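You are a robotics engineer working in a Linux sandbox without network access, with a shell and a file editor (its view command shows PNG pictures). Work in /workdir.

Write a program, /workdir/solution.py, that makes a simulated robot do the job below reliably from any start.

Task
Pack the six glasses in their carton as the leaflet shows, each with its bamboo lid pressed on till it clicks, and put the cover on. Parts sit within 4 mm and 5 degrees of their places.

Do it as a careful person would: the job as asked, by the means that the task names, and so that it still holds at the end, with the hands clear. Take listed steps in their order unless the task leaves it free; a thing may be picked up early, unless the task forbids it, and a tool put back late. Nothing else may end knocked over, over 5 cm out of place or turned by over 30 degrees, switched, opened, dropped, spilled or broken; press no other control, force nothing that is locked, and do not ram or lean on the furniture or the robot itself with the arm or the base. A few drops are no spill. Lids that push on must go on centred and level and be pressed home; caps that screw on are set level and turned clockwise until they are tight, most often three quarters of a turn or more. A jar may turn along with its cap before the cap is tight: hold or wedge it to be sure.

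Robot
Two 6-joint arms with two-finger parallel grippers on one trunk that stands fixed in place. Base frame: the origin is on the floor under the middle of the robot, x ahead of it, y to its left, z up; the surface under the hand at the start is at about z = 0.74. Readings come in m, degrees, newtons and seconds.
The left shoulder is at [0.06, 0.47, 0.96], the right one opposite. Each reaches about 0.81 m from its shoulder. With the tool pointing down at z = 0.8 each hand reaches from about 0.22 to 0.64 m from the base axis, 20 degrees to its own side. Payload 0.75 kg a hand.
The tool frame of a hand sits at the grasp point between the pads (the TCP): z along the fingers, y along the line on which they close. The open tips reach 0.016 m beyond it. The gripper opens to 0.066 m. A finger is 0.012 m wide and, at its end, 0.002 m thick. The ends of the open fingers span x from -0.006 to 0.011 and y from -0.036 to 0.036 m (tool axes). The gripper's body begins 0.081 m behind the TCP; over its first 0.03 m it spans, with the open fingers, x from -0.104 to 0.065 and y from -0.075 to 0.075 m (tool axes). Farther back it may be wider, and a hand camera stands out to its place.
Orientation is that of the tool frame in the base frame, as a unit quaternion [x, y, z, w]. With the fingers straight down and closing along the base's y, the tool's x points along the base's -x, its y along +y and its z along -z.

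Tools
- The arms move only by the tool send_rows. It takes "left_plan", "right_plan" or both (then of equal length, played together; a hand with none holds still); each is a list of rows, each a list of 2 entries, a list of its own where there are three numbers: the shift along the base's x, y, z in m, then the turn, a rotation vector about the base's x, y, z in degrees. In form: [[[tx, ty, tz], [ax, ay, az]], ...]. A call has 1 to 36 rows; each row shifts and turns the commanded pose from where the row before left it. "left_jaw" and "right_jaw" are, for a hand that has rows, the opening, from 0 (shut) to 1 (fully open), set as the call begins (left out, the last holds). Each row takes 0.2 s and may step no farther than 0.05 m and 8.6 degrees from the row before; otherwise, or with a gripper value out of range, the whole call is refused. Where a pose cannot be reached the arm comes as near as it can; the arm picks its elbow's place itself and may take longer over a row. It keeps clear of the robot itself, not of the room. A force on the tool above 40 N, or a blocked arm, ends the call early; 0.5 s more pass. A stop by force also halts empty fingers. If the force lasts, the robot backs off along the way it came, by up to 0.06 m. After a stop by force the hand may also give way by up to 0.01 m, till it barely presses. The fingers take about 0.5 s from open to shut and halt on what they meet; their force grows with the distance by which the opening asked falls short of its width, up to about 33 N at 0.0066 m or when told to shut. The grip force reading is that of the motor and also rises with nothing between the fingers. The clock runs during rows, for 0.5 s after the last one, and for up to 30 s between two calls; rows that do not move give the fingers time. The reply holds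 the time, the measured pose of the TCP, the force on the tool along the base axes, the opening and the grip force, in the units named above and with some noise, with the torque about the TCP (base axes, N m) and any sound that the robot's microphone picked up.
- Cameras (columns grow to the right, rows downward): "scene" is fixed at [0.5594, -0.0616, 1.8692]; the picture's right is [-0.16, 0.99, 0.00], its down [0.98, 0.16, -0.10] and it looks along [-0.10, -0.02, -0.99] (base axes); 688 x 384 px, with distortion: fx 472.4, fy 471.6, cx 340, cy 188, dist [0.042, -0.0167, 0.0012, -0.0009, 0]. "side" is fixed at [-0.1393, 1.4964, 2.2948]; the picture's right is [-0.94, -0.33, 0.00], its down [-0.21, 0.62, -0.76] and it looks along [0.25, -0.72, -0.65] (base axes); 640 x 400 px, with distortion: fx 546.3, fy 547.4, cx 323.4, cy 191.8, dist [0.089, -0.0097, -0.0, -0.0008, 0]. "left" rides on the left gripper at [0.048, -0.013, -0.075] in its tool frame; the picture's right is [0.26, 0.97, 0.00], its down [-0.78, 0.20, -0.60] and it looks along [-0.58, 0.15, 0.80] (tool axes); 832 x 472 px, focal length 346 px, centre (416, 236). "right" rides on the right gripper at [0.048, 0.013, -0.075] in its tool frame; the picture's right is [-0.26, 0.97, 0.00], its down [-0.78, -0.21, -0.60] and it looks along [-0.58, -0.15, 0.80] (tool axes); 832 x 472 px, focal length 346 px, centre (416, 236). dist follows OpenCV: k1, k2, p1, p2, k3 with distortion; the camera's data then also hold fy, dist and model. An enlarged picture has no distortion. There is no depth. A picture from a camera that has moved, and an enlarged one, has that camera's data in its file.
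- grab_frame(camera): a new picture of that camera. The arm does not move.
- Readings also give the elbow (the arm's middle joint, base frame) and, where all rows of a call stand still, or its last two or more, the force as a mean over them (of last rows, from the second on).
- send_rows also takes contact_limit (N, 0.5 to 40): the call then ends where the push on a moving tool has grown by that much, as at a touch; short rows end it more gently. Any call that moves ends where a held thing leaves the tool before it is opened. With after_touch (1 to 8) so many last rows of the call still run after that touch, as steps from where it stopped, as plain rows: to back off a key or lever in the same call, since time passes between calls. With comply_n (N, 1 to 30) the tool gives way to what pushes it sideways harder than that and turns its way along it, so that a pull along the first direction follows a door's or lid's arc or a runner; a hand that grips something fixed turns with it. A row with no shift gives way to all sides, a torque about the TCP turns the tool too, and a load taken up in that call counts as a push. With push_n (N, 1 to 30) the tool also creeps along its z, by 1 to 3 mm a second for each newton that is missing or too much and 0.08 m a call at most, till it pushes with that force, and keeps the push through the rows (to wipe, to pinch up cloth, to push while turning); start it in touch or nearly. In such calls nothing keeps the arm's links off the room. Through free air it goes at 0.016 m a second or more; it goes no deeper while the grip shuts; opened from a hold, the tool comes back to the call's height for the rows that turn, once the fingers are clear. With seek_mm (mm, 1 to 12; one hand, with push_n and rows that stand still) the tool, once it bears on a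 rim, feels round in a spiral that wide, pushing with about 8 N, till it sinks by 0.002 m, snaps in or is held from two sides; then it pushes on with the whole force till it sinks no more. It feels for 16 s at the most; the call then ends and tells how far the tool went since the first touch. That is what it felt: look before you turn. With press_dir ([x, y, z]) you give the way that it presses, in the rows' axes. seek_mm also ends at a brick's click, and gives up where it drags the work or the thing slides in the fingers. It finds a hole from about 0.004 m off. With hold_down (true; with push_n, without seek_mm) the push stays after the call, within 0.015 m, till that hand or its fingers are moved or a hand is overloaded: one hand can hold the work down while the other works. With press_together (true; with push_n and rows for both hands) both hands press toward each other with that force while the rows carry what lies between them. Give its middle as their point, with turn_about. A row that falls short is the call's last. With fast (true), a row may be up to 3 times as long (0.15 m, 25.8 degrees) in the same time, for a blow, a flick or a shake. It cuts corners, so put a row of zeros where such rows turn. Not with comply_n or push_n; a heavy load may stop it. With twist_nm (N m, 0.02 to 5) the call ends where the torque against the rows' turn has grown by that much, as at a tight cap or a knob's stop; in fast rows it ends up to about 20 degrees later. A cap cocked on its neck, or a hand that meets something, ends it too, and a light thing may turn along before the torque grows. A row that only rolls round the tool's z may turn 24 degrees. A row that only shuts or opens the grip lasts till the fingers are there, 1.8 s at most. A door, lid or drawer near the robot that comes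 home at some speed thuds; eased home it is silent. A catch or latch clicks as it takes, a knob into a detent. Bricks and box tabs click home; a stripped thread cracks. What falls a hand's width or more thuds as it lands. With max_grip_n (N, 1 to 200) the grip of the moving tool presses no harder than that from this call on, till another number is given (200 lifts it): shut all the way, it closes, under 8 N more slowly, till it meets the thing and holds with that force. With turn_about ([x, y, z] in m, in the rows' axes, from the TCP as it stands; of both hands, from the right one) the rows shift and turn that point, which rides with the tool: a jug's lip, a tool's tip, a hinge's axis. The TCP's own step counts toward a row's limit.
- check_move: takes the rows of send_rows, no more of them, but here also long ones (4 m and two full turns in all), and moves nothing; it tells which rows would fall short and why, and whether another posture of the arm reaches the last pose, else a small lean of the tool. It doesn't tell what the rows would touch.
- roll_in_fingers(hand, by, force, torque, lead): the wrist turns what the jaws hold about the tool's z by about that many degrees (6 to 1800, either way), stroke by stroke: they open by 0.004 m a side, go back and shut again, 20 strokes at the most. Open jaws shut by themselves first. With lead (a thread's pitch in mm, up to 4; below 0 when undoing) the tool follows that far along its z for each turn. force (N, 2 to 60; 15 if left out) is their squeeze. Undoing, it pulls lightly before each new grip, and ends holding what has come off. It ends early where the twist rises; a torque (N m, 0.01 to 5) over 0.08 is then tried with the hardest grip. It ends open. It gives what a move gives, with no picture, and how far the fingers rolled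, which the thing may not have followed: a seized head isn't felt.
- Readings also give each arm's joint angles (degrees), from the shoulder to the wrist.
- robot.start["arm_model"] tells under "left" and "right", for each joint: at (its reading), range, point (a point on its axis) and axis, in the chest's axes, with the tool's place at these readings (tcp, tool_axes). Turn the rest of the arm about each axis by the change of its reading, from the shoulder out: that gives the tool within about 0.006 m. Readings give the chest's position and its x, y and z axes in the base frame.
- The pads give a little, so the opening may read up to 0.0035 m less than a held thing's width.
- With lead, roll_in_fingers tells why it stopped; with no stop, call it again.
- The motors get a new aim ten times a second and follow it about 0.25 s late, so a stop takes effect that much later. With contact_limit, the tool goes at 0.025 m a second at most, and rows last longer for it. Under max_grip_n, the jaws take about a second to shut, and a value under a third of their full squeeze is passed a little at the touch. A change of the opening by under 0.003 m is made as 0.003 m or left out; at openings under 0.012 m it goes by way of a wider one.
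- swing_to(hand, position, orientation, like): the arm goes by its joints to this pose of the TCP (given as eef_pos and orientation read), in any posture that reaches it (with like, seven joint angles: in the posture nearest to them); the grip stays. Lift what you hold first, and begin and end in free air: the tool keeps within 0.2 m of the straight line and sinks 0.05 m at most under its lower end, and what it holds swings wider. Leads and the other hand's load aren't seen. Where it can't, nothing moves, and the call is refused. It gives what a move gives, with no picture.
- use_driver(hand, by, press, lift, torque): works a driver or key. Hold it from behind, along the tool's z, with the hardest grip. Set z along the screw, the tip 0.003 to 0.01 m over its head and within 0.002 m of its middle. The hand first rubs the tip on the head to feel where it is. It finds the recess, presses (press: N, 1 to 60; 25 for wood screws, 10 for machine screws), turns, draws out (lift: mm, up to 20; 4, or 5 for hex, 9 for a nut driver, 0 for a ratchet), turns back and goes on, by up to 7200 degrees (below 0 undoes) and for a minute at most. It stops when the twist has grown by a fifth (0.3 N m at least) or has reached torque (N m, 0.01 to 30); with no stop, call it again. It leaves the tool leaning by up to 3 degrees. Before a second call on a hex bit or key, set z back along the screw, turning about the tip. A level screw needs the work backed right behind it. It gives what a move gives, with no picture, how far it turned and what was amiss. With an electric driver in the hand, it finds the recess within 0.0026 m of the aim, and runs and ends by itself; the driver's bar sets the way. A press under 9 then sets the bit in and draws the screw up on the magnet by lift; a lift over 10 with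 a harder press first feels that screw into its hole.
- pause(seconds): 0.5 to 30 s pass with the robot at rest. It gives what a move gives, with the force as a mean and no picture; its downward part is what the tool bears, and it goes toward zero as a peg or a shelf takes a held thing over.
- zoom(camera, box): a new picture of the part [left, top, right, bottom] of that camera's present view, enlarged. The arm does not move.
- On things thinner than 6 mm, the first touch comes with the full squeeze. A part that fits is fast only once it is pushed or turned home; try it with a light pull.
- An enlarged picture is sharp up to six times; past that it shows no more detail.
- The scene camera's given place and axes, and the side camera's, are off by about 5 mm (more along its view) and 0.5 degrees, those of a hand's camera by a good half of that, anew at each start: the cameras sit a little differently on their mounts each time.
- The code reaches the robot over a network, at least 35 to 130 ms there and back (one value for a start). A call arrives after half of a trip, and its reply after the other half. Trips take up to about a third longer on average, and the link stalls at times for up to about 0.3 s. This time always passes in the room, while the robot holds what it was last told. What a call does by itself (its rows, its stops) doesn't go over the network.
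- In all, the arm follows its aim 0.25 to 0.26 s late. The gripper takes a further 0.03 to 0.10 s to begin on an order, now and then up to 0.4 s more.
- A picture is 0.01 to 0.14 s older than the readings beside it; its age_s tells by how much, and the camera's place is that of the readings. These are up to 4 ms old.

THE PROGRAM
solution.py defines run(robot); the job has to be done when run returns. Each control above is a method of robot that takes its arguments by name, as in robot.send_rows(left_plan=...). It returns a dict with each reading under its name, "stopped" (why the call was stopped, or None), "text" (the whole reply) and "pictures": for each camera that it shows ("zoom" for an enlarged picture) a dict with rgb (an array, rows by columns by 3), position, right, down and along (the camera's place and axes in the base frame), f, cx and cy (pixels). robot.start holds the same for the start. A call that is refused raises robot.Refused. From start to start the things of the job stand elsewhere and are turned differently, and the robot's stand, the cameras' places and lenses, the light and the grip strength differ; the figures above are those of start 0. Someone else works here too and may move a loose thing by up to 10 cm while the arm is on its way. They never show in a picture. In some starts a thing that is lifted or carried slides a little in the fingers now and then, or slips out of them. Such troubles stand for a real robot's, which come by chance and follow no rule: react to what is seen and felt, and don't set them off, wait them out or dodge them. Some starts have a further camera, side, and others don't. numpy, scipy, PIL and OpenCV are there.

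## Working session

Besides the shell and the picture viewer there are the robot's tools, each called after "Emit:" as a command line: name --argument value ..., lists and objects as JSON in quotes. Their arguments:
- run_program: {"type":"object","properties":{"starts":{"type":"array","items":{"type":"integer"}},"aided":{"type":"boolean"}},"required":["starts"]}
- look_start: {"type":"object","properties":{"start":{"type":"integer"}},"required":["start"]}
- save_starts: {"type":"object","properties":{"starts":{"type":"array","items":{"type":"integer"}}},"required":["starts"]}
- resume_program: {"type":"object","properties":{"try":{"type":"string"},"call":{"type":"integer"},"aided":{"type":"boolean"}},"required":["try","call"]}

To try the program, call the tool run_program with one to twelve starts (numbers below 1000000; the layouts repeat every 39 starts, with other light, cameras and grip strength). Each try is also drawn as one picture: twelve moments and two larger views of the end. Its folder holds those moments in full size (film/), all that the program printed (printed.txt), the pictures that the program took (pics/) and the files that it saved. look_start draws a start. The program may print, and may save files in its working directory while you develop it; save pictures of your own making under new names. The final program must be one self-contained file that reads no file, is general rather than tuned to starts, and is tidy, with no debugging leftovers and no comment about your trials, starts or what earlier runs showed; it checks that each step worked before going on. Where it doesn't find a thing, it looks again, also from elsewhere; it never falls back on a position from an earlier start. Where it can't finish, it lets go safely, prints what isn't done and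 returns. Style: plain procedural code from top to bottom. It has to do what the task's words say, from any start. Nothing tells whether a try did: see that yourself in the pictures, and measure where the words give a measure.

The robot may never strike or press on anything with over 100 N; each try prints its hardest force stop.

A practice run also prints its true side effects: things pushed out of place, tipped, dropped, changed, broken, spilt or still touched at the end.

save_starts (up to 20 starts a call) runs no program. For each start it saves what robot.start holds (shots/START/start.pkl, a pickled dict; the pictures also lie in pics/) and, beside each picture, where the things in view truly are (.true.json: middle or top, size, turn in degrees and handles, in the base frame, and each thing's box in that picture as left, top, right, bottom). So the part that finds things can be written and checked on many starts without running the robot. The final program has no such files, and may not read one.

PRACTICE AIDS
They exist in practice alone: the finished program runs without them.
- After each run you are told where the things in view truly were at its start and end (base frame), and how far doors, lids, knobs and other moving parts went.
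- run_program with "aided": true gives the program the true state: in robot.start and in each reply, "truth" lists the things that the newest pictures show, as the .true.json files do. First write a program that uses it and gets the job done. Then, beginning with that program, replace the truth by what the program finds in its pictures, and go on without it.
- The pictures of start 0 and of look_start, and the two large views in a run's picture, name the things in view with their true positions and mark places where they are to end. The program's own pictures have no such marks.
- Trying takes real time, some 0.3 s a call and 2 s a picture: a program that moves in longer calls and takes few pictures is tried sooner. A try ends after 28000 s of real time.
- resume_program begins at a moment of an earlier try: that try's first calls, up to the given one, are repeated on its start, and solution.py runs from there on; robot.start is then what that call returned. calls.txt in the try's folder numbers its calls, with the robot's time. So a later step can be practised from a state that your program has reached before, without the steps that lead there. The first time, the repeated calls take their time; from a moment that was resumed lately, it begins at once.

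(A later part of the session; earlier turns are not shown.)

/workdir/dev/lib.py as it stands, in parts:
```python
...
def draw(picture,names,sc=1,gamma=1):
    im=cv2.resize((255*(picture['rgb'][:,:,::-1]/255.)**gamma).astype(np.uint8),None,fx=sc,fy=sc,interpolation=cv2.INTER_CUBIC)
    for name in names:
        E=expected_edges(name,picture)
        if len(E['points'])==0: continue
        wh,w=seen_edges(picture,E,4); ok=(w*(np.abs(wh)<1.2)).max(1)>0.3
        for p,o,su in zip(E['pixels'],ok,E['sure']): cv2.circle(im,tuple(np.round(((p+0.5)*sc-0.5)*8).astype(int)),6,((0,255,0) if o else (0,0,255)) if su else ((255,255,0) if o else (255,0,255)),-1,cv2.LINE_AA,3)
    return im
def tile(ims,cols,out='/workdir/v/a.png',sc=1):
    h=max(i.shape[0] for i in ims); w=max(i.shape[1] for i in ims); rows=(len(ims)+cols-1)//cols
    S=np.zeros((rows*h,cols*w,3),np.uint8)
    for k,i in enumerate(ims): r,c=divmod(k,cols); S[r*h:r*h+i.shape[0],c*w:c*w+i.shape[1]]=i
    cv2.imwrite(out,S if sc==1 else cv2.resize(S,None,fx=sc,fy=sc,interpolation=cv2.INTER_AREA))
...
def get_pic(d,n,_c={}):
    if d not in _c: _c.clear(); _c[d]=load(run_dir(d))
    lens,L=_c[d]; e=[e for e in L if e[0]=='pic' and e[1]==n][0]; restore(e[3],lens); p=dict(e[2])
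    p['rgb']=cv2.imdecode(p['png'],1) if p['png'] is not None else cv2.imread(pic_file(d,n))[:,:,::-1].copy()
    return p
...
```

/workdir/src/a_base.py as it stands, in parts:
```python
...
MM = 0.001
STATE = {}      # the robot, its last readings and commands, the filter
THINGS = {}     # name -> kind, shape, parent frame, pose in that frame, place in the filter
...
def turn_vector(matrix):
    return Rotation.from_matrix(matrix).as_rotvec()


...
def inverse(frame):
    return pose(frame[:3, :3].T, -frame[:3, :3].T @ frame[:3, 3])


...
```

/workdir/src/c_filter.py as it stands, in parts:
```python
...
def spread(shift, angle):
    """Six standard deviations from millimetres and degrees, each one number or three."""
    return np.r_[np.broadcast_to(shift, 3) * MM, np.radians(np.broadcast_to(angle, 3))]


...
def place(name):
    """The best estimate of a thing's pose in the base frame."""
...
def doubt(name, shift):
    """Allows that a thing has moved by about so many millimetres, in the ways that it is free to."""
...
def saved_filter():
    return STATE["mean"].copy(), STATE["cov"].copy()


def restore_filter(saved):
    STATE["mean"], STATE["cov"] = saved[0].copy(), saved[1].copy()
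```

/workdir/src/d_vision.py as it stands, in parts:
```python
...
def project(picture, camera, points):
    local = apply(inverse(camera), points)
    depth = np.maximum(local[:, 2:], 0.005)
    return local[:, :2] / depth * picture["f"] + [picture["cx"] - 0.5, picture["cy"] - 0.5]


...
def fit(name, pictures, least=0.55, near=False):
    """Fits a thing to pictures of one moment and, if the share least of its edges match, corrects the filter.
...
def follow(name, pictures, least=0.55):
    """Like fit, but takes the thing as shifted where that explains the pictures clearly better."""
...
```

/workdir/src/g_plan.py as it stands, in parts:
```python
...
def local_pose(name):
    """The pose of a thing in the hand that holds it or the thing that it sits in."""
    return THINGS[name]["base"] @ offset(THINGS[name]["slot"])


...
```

```bash
cd /workdir; cat src/i_job.py; cat dev/devlog.py dev/m1.py; cat dev/lib.py
```

```text
# ---------------------------------------------------------------- the job

def in_carton(x, y, z=4, yaw=0):
    return pose(about_z(yaw), np.array([x, y, z]) * MM)


CELLS = [(-63, 18), (0, 18), (0, -45), (-63, -45), (63, 18), (63, -45)]
ON_GLASS = pose(position=(0, 0, 0.103))

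# the leaflet's steps; a lid goes on the glass that stands at its place
PACKING = ([("long divider", in_carton(0, -13.5))]
           + [("short divider", in_carton(x, -13.5, yaw=90)) for x in (-31.5, 31.5)]
           + [("straw box", in_carton(-14.5, 63)), ("brush tube", in_carton(80, 63))]
           + [(kind, in_carton(x, y)) for kind in ("glass", "lid") for x, y in CELLS]
           + [("cover", in_carton(0, 0, 55))])


def set_aside(name):
    """Moves a thing to a free spot within easy reach."""
    targets = [option for rank, spot in enumerate(free_spots(name))
               for option in alike(THINGS[name]["kind"], spot, -0.04 * rank)[::2]]
    plan = plan_move(name, SIDE, targets)
    if plan is None:
        raise Mishap(f"the {name} cannot be moved")
    carry(name, plan)


def bring_carton():
    """Clears the packing place and moves the carton there, in several goes where one grip will not do."""
    for _ in range(4):
        goal, now = packing_place(), place("carton")
        distance, angle = apart(now, goal)
        if distance < 0.012 and angle < 8:
            return
        for name in names_of("glass") + names_of("lid"):
            if depth_in(footprint("carton", goal), place(name)[:2, 3]) > -0.06:
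                set_aside(name)
        scene, targets = obstacles({"carton", "room", *SIDE}), []
        for share in (0, 0.5):
            for spin in range(-180, 180, 45):
                target = pose(about_z(spin) @ goal[:3, :3], goal[:3, 3] + share * (now[:3, 3] - goal[:3, 3]))
                gain = (distance - apart(target, goal)[0]) / 0.05 + (angle - abs(spin)) / 45
                if clearance(apply(target, THINGS["carton"]["shape"]["points"]), scene, 0.008) >= 0.008 and gain > 0:
                    targets.append((target, gain + 2 * (share == spin == 0)))
        plan = plan_move("carton", SIDE, targets)
        if plan is None:
            break
        carry("carton", plan)
    raise Mishap("the carton cannot be brought within reach of both hands")


def thing_at(kind, target, parent):
    """The thing of this kind that has been put at or near the target in the frame of parent, or None."""
    return next((name for name in names_of(kind) if THINGS[name]["parent"] == parent
                 and np.linalg.norm((local_pose(name) - target)[:2, 3]) < 0.025), None)


def seated(name, target):
    """Whether a thing is down in its place and upright."""
    error = (local_pose(name) - target)[:3, 3]
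    return np.linalg.norm(error[:2]) < 5.5 * MM and error[2] < (5.5 if THINGS[name]["kind"] == "lid" else 4) * MM and lean(local_pose(name)) < 6


def handy(name, plan):
    """Whether there is a plan, and it does not take a far thing with a slanting grip."""
    return plan and (plan["tilt"] <= 30 or np.hypot(*(place(name)[:3, 3] - shoulder(plan["hand"]))[:2]) < 0.66)


def plan_packing(kind, target, parent):
    """The thing to take for a place, the nearest handy one first, and the plan for it or None."""
    misplaced = thing_at(kind, target, parent)
    loose = [name for name in names_of(kind) if THINGS[name]["parent"] is None]
    if not (misplaced or loose):
        raise Mishap(f"no {kind} is left to take")
    for name in [misplaced] if misplaced else sorted(loose, key=lambda name: place(name)[0, 3]):
        plan = plan_move(name, SIDE, alike(kind, target), parent)
        if handy(name, plan):
            break
    return name, plan


def pack(kind, target):
    """Puts a thing of this kind in its place, unless one sits there already; a lid is then pressed home."""
    parent, plan = "carton", None
    if kind == "lid":
        parent, target = thing_at("glass", target, "carton"), ON_GLASS
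    name = thing_at(kind, target, parent)
    if not (name and seated(name, target)):
        name, plan = plan_packing(kind, target, parent)
        if kind in ("glass", "lid", "cover") and not (handy(name, plan) or plan and STATE["failures"] > 1):
            set_aside(name)
            name, plan = plan_packing(kind, target, parent)
        if plan is None:
            raise Mishap(f"no grip takes the {name} to its place")
        carry(name, plan)
        if not seated(name, target):
            raise Mishap(f"the {name} does not sit right")
    if kind == "lid":
        plan = plan or plan_move(name, SIDE, alike(kind, target), parent)
        if plan is None:
            raise Mishap(f"no hand reaches the {name} to press it")
        press_home(name, plan)


def persist(step, *arguments):
    """Does a step, with a fresh look at the table before each of its few tries."""
    for failures in range(6):
        STATE["failures"] = failures
        try:
            if failures:
                park_both()
            check_things()
            return step(*arguments)
        except Mishap as mishap:
            trace("MISHAP", mishap)  # DEV
            trouble = str(mishap)
    raise Unfinished(trouble)


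def clear_hands():
    for hand in SIDE:
        try:
            if held_by(hand):
                set_down(hand)
            park(hand)
        except Mishap as mishap:
            print(f"The {hand} hand is not out of the way: {mishap}")


def run(robot):
    start_filter(robot)
    start_servo()
    to_do = list(PACKING)
    try:
        for hand in SIDE:
            persist(calibrate, hand)
        persist(bring_carton)
        while to_do:
            persist(pack, *to_do[0])
            to_do.pop(0)
        print("All is packed, the lids have clicked and the cover is on.")
    except Unfinished as trouble:
        print(f"Stopped: {trouble}. Not in place:", ", ".join(kind for kind, _ in to_do))
    clear_hands()


import pickle, time, os
cv2.setNumThreads(1)
np.set_printoptions(precision=2,suppress=True,linewidth=200)
LOG=[]; TRACE=open('trace.txt','w')
class Counting:
    def __init__(s,robot,n=0): s.robot=robot; s.n=n; s.start=robot.start; s.Refused=robot.Refused
    def __getattr__(s,k):
        def f(**a):
            r=getattr(s.robot,k)(**a); s.n+=1
            if r.get('heard'): trace('SOUND',k,r['heard'])
            return r
        return f
def trace(*a):
    print('%4d %5.0f'%(STATE['robot'].n,STATE['reply']['time']),*a,file=TRACE,flush=True)
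def note(what,*a):
    if what=='call':
        LOG.append(('call',STATE['robot'].n,a[0],{k:v for k,v in a[1].items() if 'plan' not in k},{k:v for k,v in a[2].items() if k not in('pictures','truth')},{h:place(h) for h in SIDE},dict(STATE.get('command',{}))))
        keys=STATE.setdefault('keys',set(a[2])|{'pictures'})
        extra=None
        snd=[l for l in a[2]['text'].splitlines() if any(w in l.lower() for w in('sound','click','thud','heard','microph'))]
        if extra: trace('SOUND',extra)
    elif what=='move': LOG.append(('move',STATE['robot'].n)+a)
    elif what=='picture':
        p={k:v for k,v in a[0].items() if k not in('log','rgb')}
        p['png']=cv2.imencode('.png',a[0]['rgb'],[cv2.IMWRITE_PNG_COMPRESSION,1])[1] if 'position' not in p else None
        LOG.append(('pic',STATE['robot'].n,p,snapshot()))
def snapshot():
    S={k:(v.copy() if hasattr(v,'copy') else v) for k,v in STATE.items() if k not in('robot','lens','reply')}
    S['reply']={k:v for k,v in STATE['reply'].items() if k not in('pictures','text','arm_model')}
    import copy
    return copy.deepcopy((S,{n:{k:v for k,v in t.items() if k!='shape'} for n,t in THINGS.items()}))
def checkpoint(label):
    pickle.dump((STATE['robot'].n,snapshot(),STATE['lens']),open(f'ck_{label}.pkl','wb')); trace('=====',label)
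def restore(snap,lens):
    import copy
    S,T=copy.deepcopy(snap); STATE.update(S); STATE['lens']=lens; THINGS.clear(); THINGS.update(T)
    for n,t in T.items(): t['shape']=KINDS[t['kind']]['shape'] if t['kind'] in KINDS else room_shape(200) if n=='room' else gripper_shape(round(S['reply'][n+'_width']/MM*2)/2) if n in SIDE else None
def save(): pickle.dump((STATE.get('lens'),LOG),open('log.pkl','wb'))
def run(robot):
    robot=Counting(robot)
    steps=[('calibrate',lambda:[persist(calibrate,h) for h in SIDE]),('carton',lambda:persist(bring_carton))]
    labels=['long','short0','short1','straw','tube']+[f'{k}{i}' for k in('glass','lid') for i in range(6)]+['cover']
    steps+=[(l,lambda p=p:persist(pack,*p)) for l,p in zip(labels,PACKING)]+[('park',lambda:0)]
    if RESUME:
        n,snap_,lens=pickle.load(open(f'/workdir/runs/{RESUME[0]}/ck_{RESUME[1]}.pkl','rb')); robot.n=n; STATE['robot']=robot; restore(snap_,lens)
        steps=steps[[l for l,_ in steps].index(RESUME[1]):]
    else:
        start_filter(robot); start_servo()
    try:
        try:
            for label,step in steps:
                checkpoint(label)
                if label==STOP: return
                step()
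            print('DONE')
        except Unfinished as e: print('UNFINISHED',label,e); trace('UNFINISHED',e)
        clear_hands()
    finally: save(); print('cpu %.0f'%time.process_time(),'calls',robot.n)
import glob,pickle,sys,time,types,os
for f in sorted(glob.glob('/workdir/src/[a-z]_*.py')): exec(compile(open(f).read(),f,'exec'))
np.set_printoptions(precision=3,suppress=True,linewidth=190)
def load(d): return pickle.load(open(d+'/log.pkl','rb'))
KN={'six-cell carton':'carton','carton cover':'cover','small can glass':'glass','small bamboo lid':'lid'}
def true_pose(t): return pose(about_z(t['yaw']),[*t['centre'][:2],t['foot_top_z'][0]])
def from_truth(st,sig=None):
    n={}
    for t in st['truth']:
        k=KN.get(t['name'],t['name']); n[k]=n.get(k,0)+1
        add_thing(k if KINDS[k]['count']==1 else f'{k} {n[k]}',k,true_pose(t),spread((.4,.4,.05),(.02,.02,.4)) if sig is None else sig)
def draw(picture,names,sc=1,gamma=1):
    im=cv2.resize((255*(picture['rgb'][:,:,::-1]/255.)**gamma).astype(np.uint8),None,fx=sc,fy=sc,interpolation=cv2.INTER_CUBIC)
    for name in names:
        E=expected_edges(name,picture)
        if len(E['points'])==0: continue
        wh,w=seen_edges(picture,E,4); ok=(w*(np.abs(wh)<1.2)).max(1)>0.3
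        for p,o,su in zip(E['pixels'],ok,E['sure']): cv2.circle(im,tuple(np.round(((p+0.5)*sc-0.5)*8).astype(int)),6,((0,255,0) if o else (0,0,255)) if su else ((255,255,0) if o else (255,0,255)),-1,cv2.LINE_AA,3)
    return im
def tile(ims,cols,out='/workdir/v/a.png',sc=1):
    h=max(i.shape[0] for i in ims); w=max(i.shape[1] for i in ims); rows=(len(ims)+cols-1)//cols
    S=np.zeros((rows*h,cols*w,3),np.uint8)
    for k,i in enumerate(ims): r,c=divmod(k,cols); S[r*h:r*h+i.shape[0],c*w:c*w+i.shape[1]]=i
    cv2.imwrite(out,S if sc==1 else cv2.resize(S,None,fx=sc,fy=sc,interpolation=cv2.INTER_AREA))
def note(*a): pass
def trace(*a): print(*a)
_dl=open('/workdir/dev/devlog.py').read(); exec(_dl[_dl.index('def restore'):_dl.index('def save')])
def run_dir(d):
    g=glob.glob(f'/workdir/runs/{d}'); return g[0]
def get_pic(d,n,_c={}):
    if d not in _c: _c.clear(); _c[d]=load(run_dir(d))
    lens,L=_c[d]; e=[e for e in L if e[0]=='pic' and e[1]==n][0]; restore(e[3],lens); p=dict(e[2])
    p['rgb']=cv2.imdecode(p['png'],1) if p['png'] is not None else cv2.imread(pic_file(d,n))[:,:,::-1].copy()
    return p
def get_ck(d,label):
    n,snap_,lens=pickle.load(open(f'{run_dir(d)}/ck_{label}.pkl','rb')); restore(snap_,lens)
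def pic_file(d,n):
    C=[int(l.split()[0]) for l in open(run_dir(d)+'/calls.txt') if l.split()[-1] in('zoom','grab_frame')]
    F=sorted([f for f in glob.glob(run_dir(d)+'/pics/*.png') if not os.path.basename(f).startswith('000')],key=lambda f:int(os.path.basename(f).split('_')[0]))
    return F[C.index(n)-len(C)]
def scatter(x,y,title='',w=400,h=300,c=None):
    im=np.full((h,w,3),255,np.uint8); x=np.array(x,float); y=np.array(y,float)
    lo=np.array([x.min(),y.min()]); sp=np.array([np.ptp(x),np.ptp(y)])+1e-9
    f=lambda a,b:(int(10+(a-lo[0])/sp[0]*(w-20)),int(h-20-(b-lo[1])/sp[1]*(h-40)))
    cv2.line(im,f(0,lo[1]),f(0,lo[1]+sp[1]),(200,200,200)); cv2.line(im,f(lo[0],0),f(lo[0]+sp[0],0),(200,200,200))
    for i,(a,b) in enumerate(zip(x,y)): cv2.circle(im,f(a,b),2,(200,0,0) if c is None or not c[i] else (0,0,220),-1)
    cv2.putText(im,f'{title} x {lo[0]:.2f}..{lo[0]+sp[0]:.2f} y {lo[1]:.2f}..{lo[1]+sp[1]:.2f}',(3,13),0,0.45,(0,0,0)); return im
```

```bash
cd /workdir; ls runs | tail -15; sed -n '/===== lid5/,$p' runs/031_start50/trace.txt | cut -c1-220 | head -70; echo ----; sed -n '/===== long/,$p' runs/031_start103/trace.txt | cut -c1-220 | head -50
```

```text
028_start39
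029_start39
030_start39
031_start103
031_start50
031_start53
031_start62
031_start66
031_start68
031_start73
031_start78
031_start79
031_start83
031_start84
031_start93
 902  1199 ===== lid5
 905  1199 check can:85 li3:96 cor:100 
 905  1199 plan lid 3 left tilt 0 score 0.82 yaw -135 to 48
 909  1208  look left lid 3:0.86
 914  1215  look left lid 3:0.80
 915  1218  at grip [-0.3 -0.6 -0.1]
 916  1219  width 53.7 13.9
 918  1222  look left lid 3:0.89
 922  1232  look left right carton:0.93 glass 4:0.83 lid 3:0.00
 922  1232   off 2.2 height 28.3 lean 0.3 Fz -0.7 slip [0.39 0.06 1.15] [ 0.74 -0.86 -0.  ]
 922  1232 MISHAP in carry the lid 3 cannot be made out in the fingers 0.0537
 923  1232 SOUND send_rows thud
 923  1239 STOPPED left stopped in row 21 (left hand): the held thing left the tool; the commanded pose is now the measured one
 929  1250 check can:86 cor:100 
 931  1253  look left lid 3:0.00
 935  1266  look left right carton:0.94 glass 4:0.83 lid 3:0.04
 935  1266   off 2.7 height 32.6 lean 0.3 Fz 0.6 slip [0.39 0.06 1.15] [ 0.74 -0.86 -0.  ]
 935  1266 MISHAP in carry the lid 3 has left the tool 0.0
 941  1273  look left right carton:0.93 glass 4:- lid 3:0.27
 943  1279  look left carton:0.79 glass 4:- lid 3:0.55
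 943  1279 MISHAP the lid 3 is not where it was let go
 957  1291 lid 0.63+0.89 0.44+0.00 0.43+0.00
 957  1291 plan lid 3 left tilt 0 score 1.01 yaw -120 to 48
 960  1301  look left lid 3:0.13
 960  1301 MISHAP the lid 3 is not where it was
 973  1308 lid 0.63+0.90 0.44+0.00 0.43+0.00
 973  1308 plan lid 3 left tilt 0 score 1.22 yaw 60 to 48
 976  1317  look left lid 3:0.45
 976  1317 MISHAP the lid 3 is not where it was
 989  1323 lid 0.63+0.90 0.44+0.00 0.44+0.00
 989  1323 plan lid 3 left tilt 0 score 1.43 yaw -60 to 48
 992  1331  look left lid 3:0.11
 992  1331 MISHAP the lid 3 is not where it was
1005  1337 lid 0.63+0.90 0.45+0.00 0.45+0.00
1005  1337 plan lid 3 left tilt 0 score 1.61 yaw -75 to 48
1008  1346  look left lid 3:0.17
1008  1346 MISHAP the lid 3 is not where it was
1021  1351 lid 0.64+0.92 0.45+0.00 0.45+0.00
1021  1351 plan lid 3 left tilt 0 score 1.82 yaw -255 to 48
1024  1361  look left lid 3:0.46
1024  1361 MISHAP the lid 3 is not where it was
1024  1361 UNFINISHED the lid 3 is not where it was
----
  79   120 ===== long
  85   120 check can:96 lor:96 sh1:94 sh2:95 stx:91 bre:78 gl1:100 gl2:100 gl3:98 gl4:95 gl5:92 gl6:93 li1:100 li2:99 li3:100 li4:100 li5:99 li6:98 cor:99 
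  85   120 MISHAP no grip takes the long divider to its place
  92   129 check can:97 lor:95 sh1:94 sh2:95 stx:90 bre:79 gl1:100 gl2:100 gl3:98 gl4:93 gl5:92 gl6:93 li1:100 li2:99 li3:100 li4:98 li5:99 li6:98 cor:99 
  92   129 MISHAP no grip takes the long divider to its place
  98   129 check can:97 lor:96 sh1:94 sh2:95 stx:90 bre:79 gl1:100 gl2:100 gl3:98 gl4:94 gl5:92 gl6:93 li1:100 li2:99 li3:100 li4:99 li5:99 li6:98 cor:99 
  98   129 MISHAP no grip takes the long divider to its place
 104   129 check can:97 lor:96 sh1:94 sh2:95 stx:90 bre:78 gl1:100 gl2:100 gl3:98 gl4:95 gl5:93 gl6:93 li1:100 li2:99 li3:99 li4:98 li5:99 li6:98 cor:99 
 104   129 MISHAP no grip takes the long divider to its place
 110   129 check can:97 lor:96 sh1:94 sh2:95 stx:90 bre:78 gl1:100 gl2:100 gl3:98 gl4:94 gl5:93 gl6:94 li1:100 li2:99 li3:99 li4:99 li5:99 li6:98 cor:99 
 110   129 MISHAP no grip takes the long divider to its place
 116   129 check can:97 lor:96 sh1:94 sh2:94 stx:89 bre:79 gl1:100 gl2:100 gl3:98 gl4:94 gl5:93 gl6:93 li1:100 li2:99 li3:99 li4:98 li5:99 li6:98 cor:99 
 116   129 MISHAP no grip takes the long divider to its place
 116   129 UNFINISHED no grip takes the long divider to its place
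```

```bash
cd /workdir/dev; cat > t1.py <<'E'
from lib import *
ims=[]
for n in (918,921,922,960,976):
    p=get_pic('031_start50',n); ims.append(draw(p,['lid 3']))
p=get_pic('031_start50',957); im=draw(p,['lid 3']); c=project(p,place(p['camera']),place('lid 3')[None,:3,3])[0]
print(im.shape,c,place('lid 3')[:3,3])
ims.append(cv2.resize(im,None,fx=0.5,fy=0.5)[:472,:832])
tile(ims,2)
E
python3 t1.py
```

```text
(1304, 1395, 3) [210.662 944.627] [0.    0.    0.103]
```

View /workdir/v/a.png

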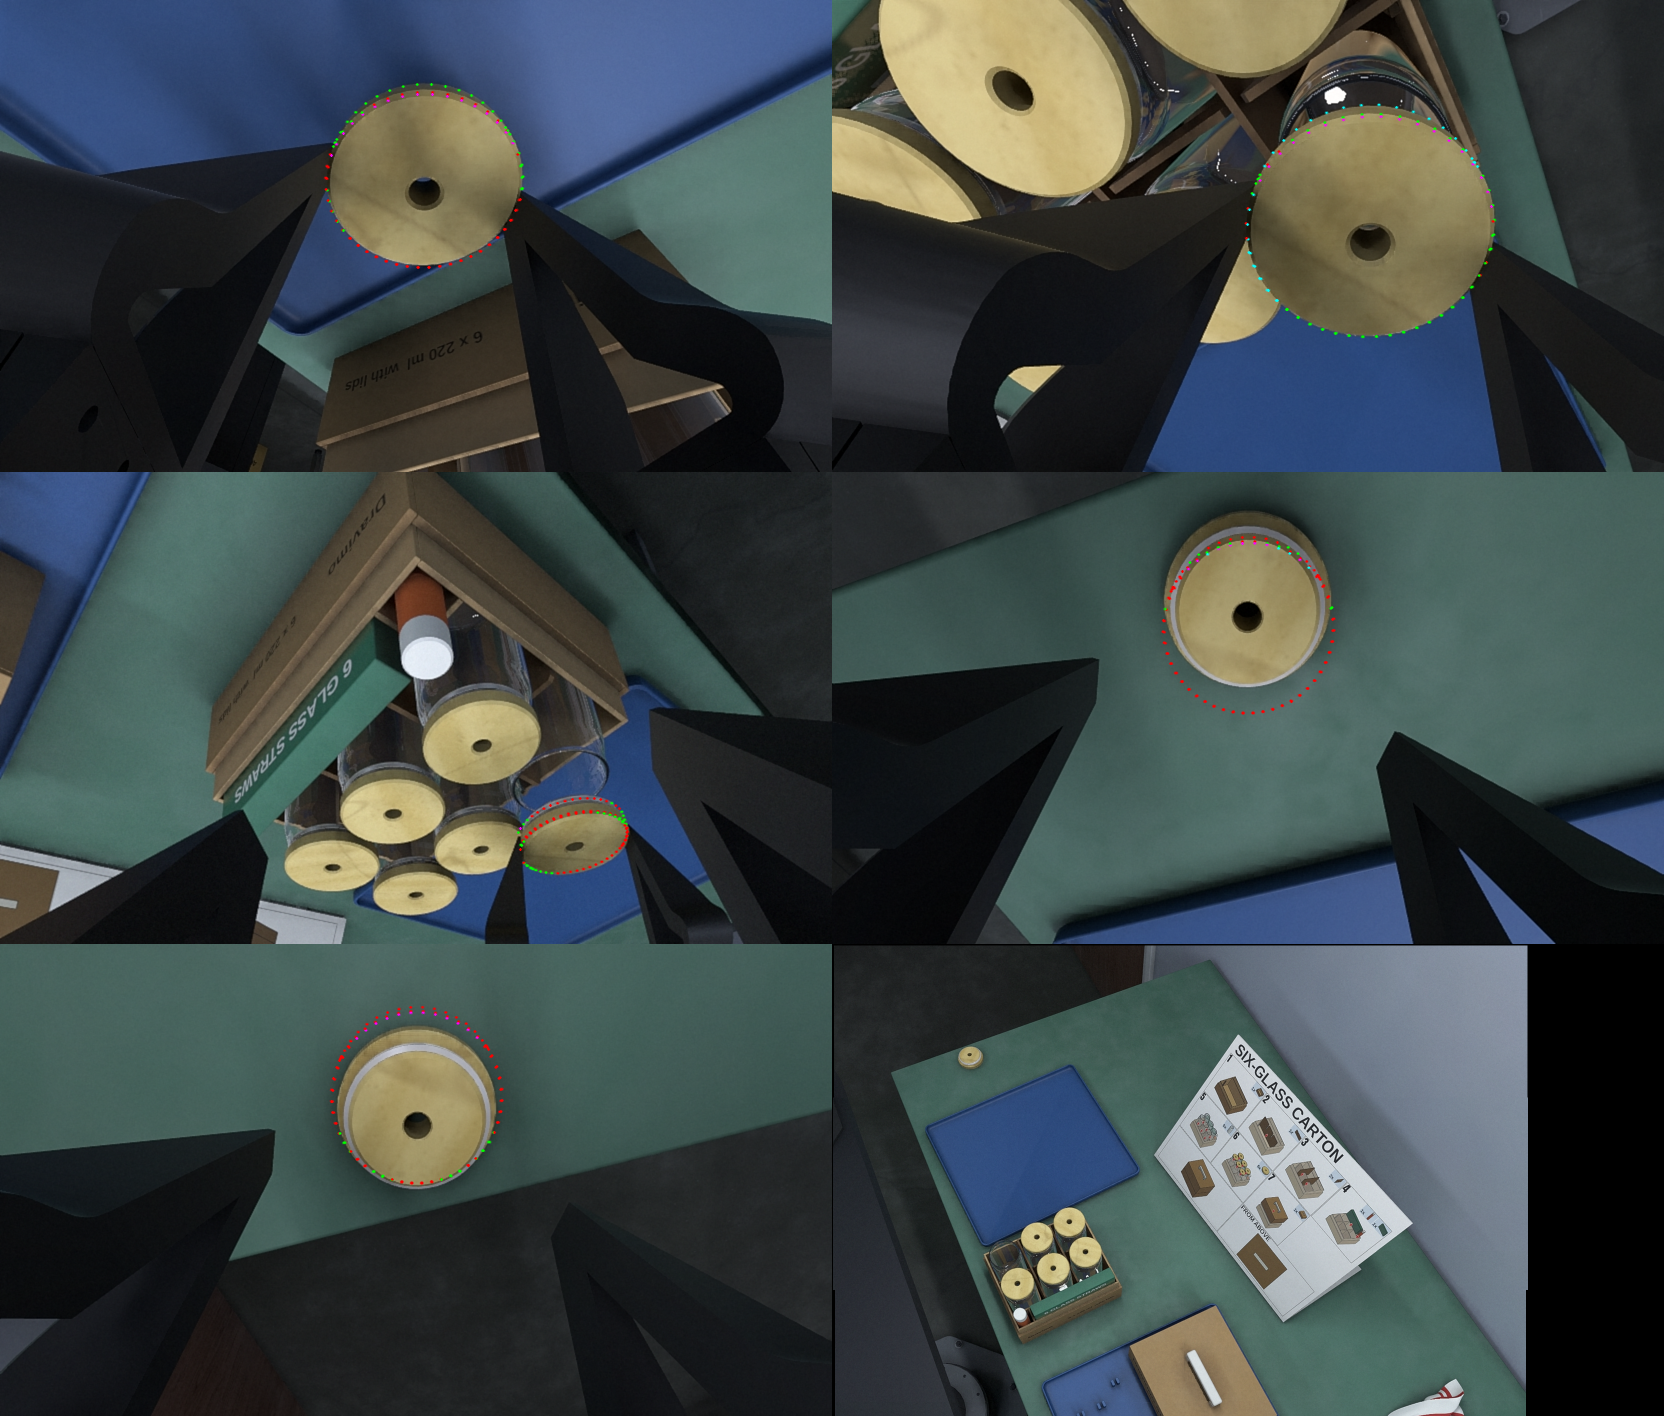

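```bash
cd /workdir; for d in runs/*; do if [ -f $d/trace.txt ]; then n=$(grep -c "=====" $d/trace.txt); s=$(grep -E "thud|left the tool|shifted.*(lid|glass|cover|divider|straw|tube|carton)" $d/trace.txt | grep -E "thud|left the tool" | wc -l); if [ $s -gt 0 ]; then echo "$d steps=$n"; grep -E "thud|left the tool" $d/trace.txt | cut -c1-150 | head -5; fi; fi; done; echo; for d in runs/*; do [ -f $d/trace.txt ] && echo -n "$(basename $d):$(grep -c '=====' $d/trace.txt) "; done
```

```text
runs/017_start28 steps=20
 766  1127 SOUND [("left joints allow a turn about the tool's z of", [300.0, -40.0]), ('stopped in row 7 (left hand)', 'the held thing left the tool; 
 766  1127 STOPPED left stopped in row 7 (left hand): the held thing left the tool; the commanded pose is now the measured one
 766  1127 MISHAP stopped in row 7 (left hand): the held thing left the tool; the commanded pose is now the measured one
 766  1127 UNFINISHED stopped in row 7 (left hand): the held thing left the tool; the commanded pose is now the measured one
runs/018_start28 steps=14
 522   768 STOPPED left stopped in row 8 (left hand): the held thing left the tool; the commanded pose is now the measured one
 522   768 MISHAP stopped in row 8 (left hand): the held thing left the tool; the commanded pose is now the measured one 0.0
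runs/018_start7 steps=22
 671   946 STOPPED left stopped in row 8 (left hand): the held thing left the tool; the commanded pose is now the measured one
 671   946 MISHAP stopped in row 8 (left hand): the held thing left the tool; the commanded pose is now the measured one 0.0399
runs/021_start44 steps=2
  62   108 SOUND send_rows thud
runs/021_start64 steps=10
  49    96 STOPPED right stopped in row 9 (right hand): the held thing left the tool; the commanded pose is now the measured one
  49    96 MISHAP in carry stopped in row 9 (right hand): the held thing left the tool; the commanded pose is now the measured one 0.0027
  54   103 MISHAP stopped in row 9 (right hand): the held thing left the tool; the commanded pose is now the measured one
runs/031_start50 steps=19
 923  1232 SOUND send_rows thud
 923  1239 STOPPED left stopped in row 21 (left hand): the held thing left the tool; the commanded pose is now the measured one
 935  1266 MISHAP in carry the lid 3 has left the tool 0.0
runs/031_start84 steps=21
 956  1267 STOPPED right stopped in row 7 (right hand): the held thing left the tool; the commanded pose is now the measured one
 956  1267 MISHAP in carry stopped in row 7 (right hand): the held thing left the tool; the commanded pose is now the measured one 0.0
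 961  1274 MISHAP stopped in row 7 (right hand): the held thing left the tool; the commanded pose is now the measured one

014_start7:2 015_start7:6 016_start0:6 016_start28:11 016_start7:9 017_start0:9 017_start28:20 017_start7:13 018_start0:14 018_start28:14 018_start7:22 019_start0:1 019_start11:21 019_start13:21 019_start14:1 019_start2:21 019_start22:14 019_start25:8 019_start27:21 019_start31:21 019_start5:1 019_start6:1 019_start9:21 020_start14:4 021_start39:21 021_start40:20 021_start42:21 021_start43:21 021_start44:2 021_start45:13 021_start47:21 021_start49:21 021_start51:21 021_start54:21 021_start61:21 021_start64:10 022_start64:2 023_start64:0 024_start64:0 025_start39:0 026_start40:0 027_start40:0 028_start39:0 029_start39:0 030_start39:0 031_start103:3 031_start50:19 031_start53:21 031_start62:21 031_start66:21 031_start68:21 031_start73:21 031_start78:21 031_start79:21 031_start83:21 031_start84:21 031_start93:21 
```

```bash
cd /workdir; cat dev/sumr.py; cat runs/031_start50/printed.txt | head; ls runs/031_start50 | head -40
```

```text
import sys,glob,re
for d in sorted(glob.glob(f'/workdir/runs/{sys.argv[1]}_start*'),key=lambda d:int(d.split('start')[1])):
    step='';out=[]
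    for l in open(d+'/trace.txt'):
        if '=====' in l: step=l.split()[-1]
        elif re.search('MISHAP|STOPPED|UNFIN|stall [2-9]',l) or ('SOUND' in l and 'snap' not in l): out.append(f'{step}@{l.split()[0]}:'+re.sub(r'\s+',' ',l[11:].strip()).replace('MISHAP ','')[:70])
        elif 'MISSING' in l: out.append(f'{step}@{l.split()[0]}:lost '+' '.join(x for x in l.split()[3:-1] if x.split(':')[1]!='-' and int(x.split(':')[1])<=40))
    print(d.split('/')[-1],open(d+'/printed.txt').read().strip().replace('\n',' ')[-70:]); [print('     ',o) for o in out[:int(sys.argv[2]) if len(sys.argv)>2 else 12]]
UNFINISHED lid5 the lid 3 is not where it was
cpu 79 calls 1025
calls.txt
ck_calibrate.pkl
ck_carton.pkl
ck_glass0.pkl
ck_glass1.pkl
ck_glass2.pkl
ck_glass3.pkl
ck_glass4.pkl
ck_glass5.pkl
ck_lid0.pkl
ck_lid1.pkl
ck_lid2.pkl
ck_lid3.pkl
ck_lid4.pkl
ck_lid5.pkl
ck_long.pkl
ck_short0.pkl
ck_short1.pkl
ck_straw.pkl
ck_tube.pkl
film
film.png
log.pkl
pics
printed.txt
solution.py
trace.txt
```

```bash
cd /workdir/dev; cat > t2.py <<'E'
from lib import *
p0=get_pic('031_start50',921); p1=get_pic('031_start50',922); pics=[p0,p1]
print(STATE['reply']['left_width'])
for n in ('carton','glass 4'): print(n,follow(n,pics),STATE['last fit'])
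s=saved_filter(); before=local_pose('lid 3')
for sh in (0,2,4,8,14,25):
    restore_filter(s); doubt('lid 3',sh); r=fit('lid 3',pics); d=inverse(before)@local_pose('lid 3')
    print(sh,r,np.round(STATE['last fit'],2),d[:3,3]/MM,np.degrees(turn_vector(d[:3,:3])))
for sg in (2,4,8):
    restore_filter(s); sl=THINGS['lid 3']['slot']; STATE['cov'][sl,sl]+=np.diag(spread(sg,(sg*1.5,sg*1.5,0.001))**2); r=fit('lid 3',pics); d=inverse(before)@local_pose('lid 3')
    print('iso',sg,r,np.round(STATE['last fit'],2),d[:3,3]/MM,np.degrees(turn_vector(d[:3,:3])))
print(before)
ims=[draw(p,['lid 3','glass 4'],2)[:,400:] for p in pics]
tile(ims,2,sc=0.75)
E
python3 t2.py
```

```text
0.0537
carton 0.9253609526765322 (np.int64(168), 221, np.float64(0.9253609526765322), np.float64(0.7514462575843069), np.float64(2.842796178579232), np.float64(2.32058998897615))
glass 4 0.8328165013522133 (np.int64(112), 196, np.float64(0.8371884038725845), np.float64(0.7670627524947927), np.float64(24.14270494616822), np.float64(8.781436208835094))
0 0.0 [163.   214.     0.83   0.72  42.58   1.1 ] [0. 0. 0.] [0. 0. 0.]
2 0.0 [165.   215.     0.82   0.72  41.32   6.86] [0. 0. 0.] [0. 0. 0.]
4 0.0 [164.   215.     0.83   0.73  40.86  13.6 ] [0. 0. 0.] [0. 0. 0.]
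8 0.0 [167.   214.     0.8    0.72  40.92  27.17] [0. 0. 0.] [0. 0. 0.]
14 0.0 [168.   215.     0.79   0.71  40.81  47.49] [0. 0. 0.] [0. 0. 0.]
25 0.0 [165.   215.     0.82   0.73  40.86  84.81] [0. 0. 0.] [0. 0. 0.]
iso 2 0.0 [166.   215.     0.82   0.73  40.82   8.06] [0. 0. 0.] [0. 0. 0.]
iso 4 0.0 [164.   215.     0.83   0.73  40.76  16.05] [0. 0. 0.] [0. 0. 0.]
iso 8 0.0 [167.   214.     0.81   0.72  40.99  32.05] [0. 0. 0.] [0. 0. 0.]
[[ 0.707  0.707  0.015  0.003]
 [ 0.707 -0.707  0.013 -0.   ]
 [ 0.02   0.001 -1.     0.026]
 [ 0.     0.     0.     1.   ]]
```

View /workdir/v/a.png

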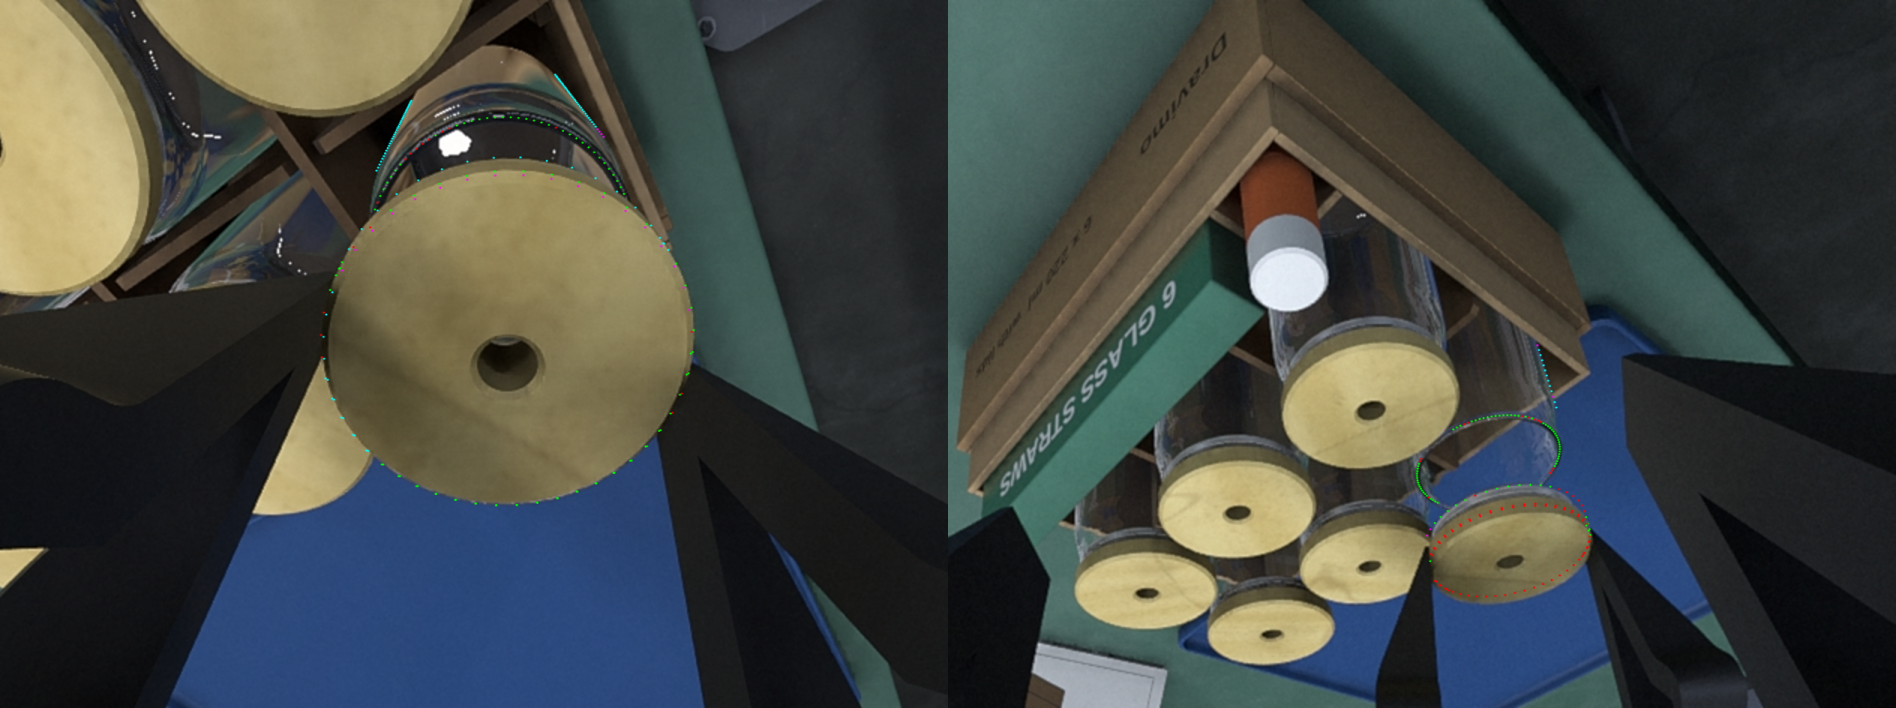

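```bash
cd /workdir/dev; cat > t3.py <<'E'
from lib import *
p0=get_pic('031_start50',921); p1=get_pic('031_start50',922); pics=[p0,p1]
s0=saved_filter()
def rel(): return (inverse(place('carton'))@place('lid 3'))[:3,3]/MM, local_pose('glass 4')[:3,3]/MM, np.degrees(turn_vector(local_pose('glass 4')[:3,:3]))
print(rel())
ims=[]
for order in (('carton','glass 4','lid 3'),('carton','lid 3','glass 4'),('lid 3','carton','glass 4')):
    restore_filter(s0)
    for n in order: print(n,follow(n,pics),np.round(STATE['last fit'],2),*rel())
    print()
    ims+=[draw(p0,['lid 3','glass 4','carton'],2)[:600,700:1500],draw(p1,['lid 3','glass 4','carton'],2)[300:900,600:1400]]
tile(ims[:4],2)
E
python3 t3.py
```

```text
(array([ 61.565, -46.103, 137.787]), array([ 63.42 , -45.216,   4.248]), array([ -0.209,  -0.095, 150.318]))
carton 0.9253609526765322 [168.   221.     0.93   0.75   2.84   2.32] [ 61.807 -45.487 137.692] [ 63.421 -45.214   4.248] [ -0.209  -0.095 150.318]
glass 4 0.8328165013522133 [112.   196.     0.84   0.77  24.14   8.78] [ 61.695 -46.867 135.565] [ 63.27  -44.959   4.365] [ -0.121  -0.157 150.316]
lid 3 0.0 [165.   215.     0.82   0.73  40.84  47.5 ] [ 61.695 -46.867 135.565] [ 63.27  -44.959   4.365] [ -0.121  -0.157 150.316]

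carton 0.9362360677528495 [169.   221.     0.94   0.76   4.75   2.29] [ 61.75  -47.052 137.862] [ 63.42  -45.216   4.249] [ -0.209  -0.095 150.318]
lid 3 0.8259560393367584 [164.   215.     0.81   0.71   2.42  13.6 ] [ 61.756 -46.77  138.825] [ 63.42  -45.215   4.249] [ -0.209  -0.095 150.318]
glass 4 0.8315370856871513 [119.   208.     0.83   0.75   5.24   8.77] [ 61.684 -46.992 138.452] [ 63.137 -45.202   4.286] [ -0.099  -0.131 150.315]

lid 3 0.8258932699111005 [164.   215.     0.82   0.71   3.57  13.6 ] [ 61.769 -46.662 138.116] [ 63.42  -45.216   4.248] [ -0.209  -0.095 150.318]
carton 0.931239568004116 [152.   192.     0.93   0.77   2.55   1.29] [ 61.62  -46.868 138.686] [ 63.42  -45.216   4.249] [ -0.209  -0.095 150.318]
glass 4 0.8253225354544609 [121.   211.     0.83   0.75   4.64   8.82] [ 61.701 -47.072 138.401] [ 63.213 -45.304   4.275] [ -0.141  -0.095 150.316]
```

View /workdir/v/a.png

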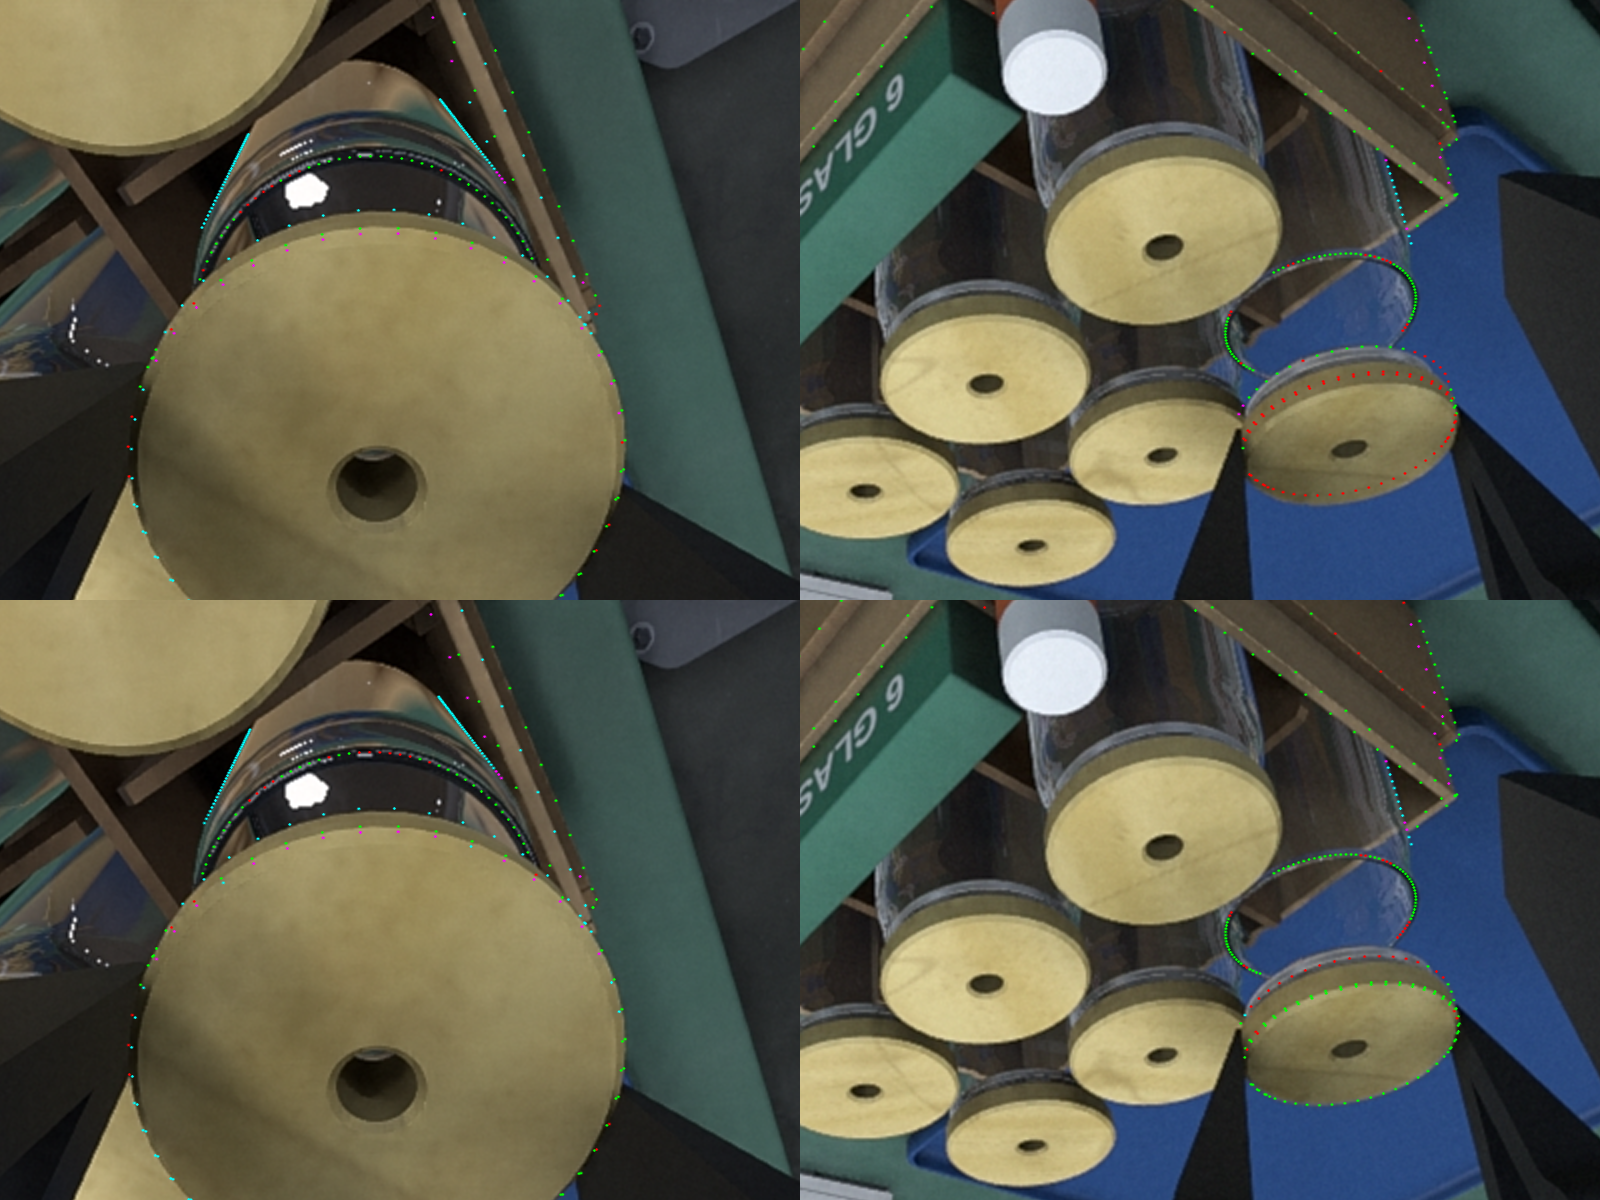

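```bash
cd /workdir; grep -B7 -A10 "left the tool" runs/018_start28/trace.txt | cut -c1-170 | head -30; echo; grep -B7 -A10 "left the tool" runs/018_start7/trace.txt | cut -c1-170 | head -30; echo;  grep -B5 -A12 "left the tool" runs/031_start84/trace.txt | cut -c1-170 | head -30; echo; grep -B5 -A8 "thud" runs/021_start44/trace.txt | cut -c1-170
```

```text
 509   746 placed glass 6 off 1.0 height 0.6 lean 0.4
 509   746 ===== glass5
 509   746 plan glass 1 left tilt 30 score 0.46 yaw -15 to -31
 512   752  look left glass 1:0.88
 515   756  look left glass 1:0.85
 519   763  at grip [-0.  -0.3  0.5]
 521   765  width 55.1 19.6
 522   768 STOPPED left stopped in row 8 (left hand): the held thing left the tool; the commanded pose is now the measured one
 522   768 MISHAP stopped in row 8 (left hand): the held thing left the tool; the commanded pose is now the measured one 0.0
 539   785 glass 0.91+1.00 0.68+0.00 0.66+0.00
 539   785 plan glass 1 left tilt 30 score 0.45 yaw -15 to -31
 544   800  look left glass 1:0.81
 548   805  look left glass 1:0.82
 549   808  at grip [-0.2  0.6 -1.1]
 551   809  width 55.4 19.7
 553   812  look left glass 1:0.78
 553   812 UNFINISHED the left hand has no free way

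 659   930   press 21 [0.2 0.3 1.4] [1.3, -1.9, 28.4]
 661   932 ===== lid4
 661   932 plan lid 6 left tilt 0 score 0.80 yaw -105 to 30
 664   937  look left lid 6:0.78
 667   941  look left lid 6:0.86
 668   943  at grip [ 0.2 -1.1 -0.1]
 670   945  width 52.8 15.3
 671   946 STOPPED left stopped in row 8 (left hand): the held thing left the tool; the commanded pose is now the measured one
 671   946 MISHAP stopped in row 8 (left hand): the held thing left the tool; the commanded pose is now the measured one 0.0399
 686   961 lid 0.84+0.91 0.85+0.00 0.47+0.00
 686   961 plan lid 6 left tilt 0 score 0.80 yaw -75 to 45
 691   975  look left lid 6:0.88
 693   977  look left lid 6:0.89
 694   980  at grip [-0.1  0.7  1. ]
 696   981  width 52.1 15.4
 698   983  look left lid 6:0.87
 701   991  look left right carton:0.87 glass 4:0.91 lid 6:0.67
 701   991   off 1.8 height 34.4 lean 1.2 Fz -1.3 slip [-0.23  0.02  0.26] [-0.07 -0.4   0.01]
 704   994  look left right carton:0.87 glass 4:0.95 lid 6:0.74

 948  1254  look right cover:1.00
 950  1256  look right cover:0.99
 952  1260  at grip [ 1.1 -0.8  1.8]
 953  1261  width 15.1 21.6
 955  1264  look right cover:0.96
 956  1267 STOPPED right stopped in row 7 (right hand): the held thing left the tool; the commanded pose is now the measured one
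 956  1267 MISHAP in carry stopped in row 7 (right hand): the held thing left the tool; the commanded pose is now the measured one 0.0
 961  1274 MISHAP stopped in row 7 (right hand): the held thing left the tool; the commanded pose is now the measured one
 976  1286 cover 0.83+1.00 0.57+0.55 0.52+0.42
 976  1286 plan cover right tilt 20 score 1.76 yaw -267 to -2
 979  1297  look right cover:0.99
 983  1302  look right cover:0.98
 985  1306  at grip [-0.5  0.4 -1.3]
 986  1308  width 15.1 21.4
 988  1310  look right cover:0.91
 992  1323  look left right carton:0.92 cover:0.80
 992  1323   off 2.9 height 99.4 lean 0.4 Fz -0.2 slip [-0.21 -0.11  2.01] [ 0.02  0.19 -0.02]
 997  1329  look left right carton:0.95 cover:0.98
 997  1329   off 1.2 height 71.8 lean 0.3 Fz 0.6 slip [ 0.25 -0.13  1.83] [ 0.08  0.17 -0.  ]
1000  1332  look left right carton:0.93 cover:0.93

  57   103  look left lid 6:0.73
  57   103   off 2.5 height 26.5 lean 0.1 Fz -1.7 slip [ 0.89 -0.01  2.35] [ 0.67 -0.61 -0.01]
  59   108   push 1.5 [ 0.43 -0.32] -1.2
  60   108  look left lid 6:0.71
  60   108   off 0.4 height -0.2 lean 0.4 Fz -1.2 slip [ 0.82 -0.01  2.28] [ 0.56 -0.67 -0.01]
  62   108 SOUND send_rows thud
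  65   114  look left lid 6:0.04
  67   119  look left lid 6:0.05
  67   119 MISHAP in carry the lid 6 is not where it was let go 0.0659
  67   119 MISHAP the lid 6 is not where it was let go
  77   125 lid 0.86+0.00 0.85+0.00 0.85+0.00
  79   131 lid 0.78+0.00 0.76+0.00 0.62+0.00
  82   139 lid 0.35+0.37
  85   149 lid 0.84+0.00 0.82+0.00 0.82+0.00
```

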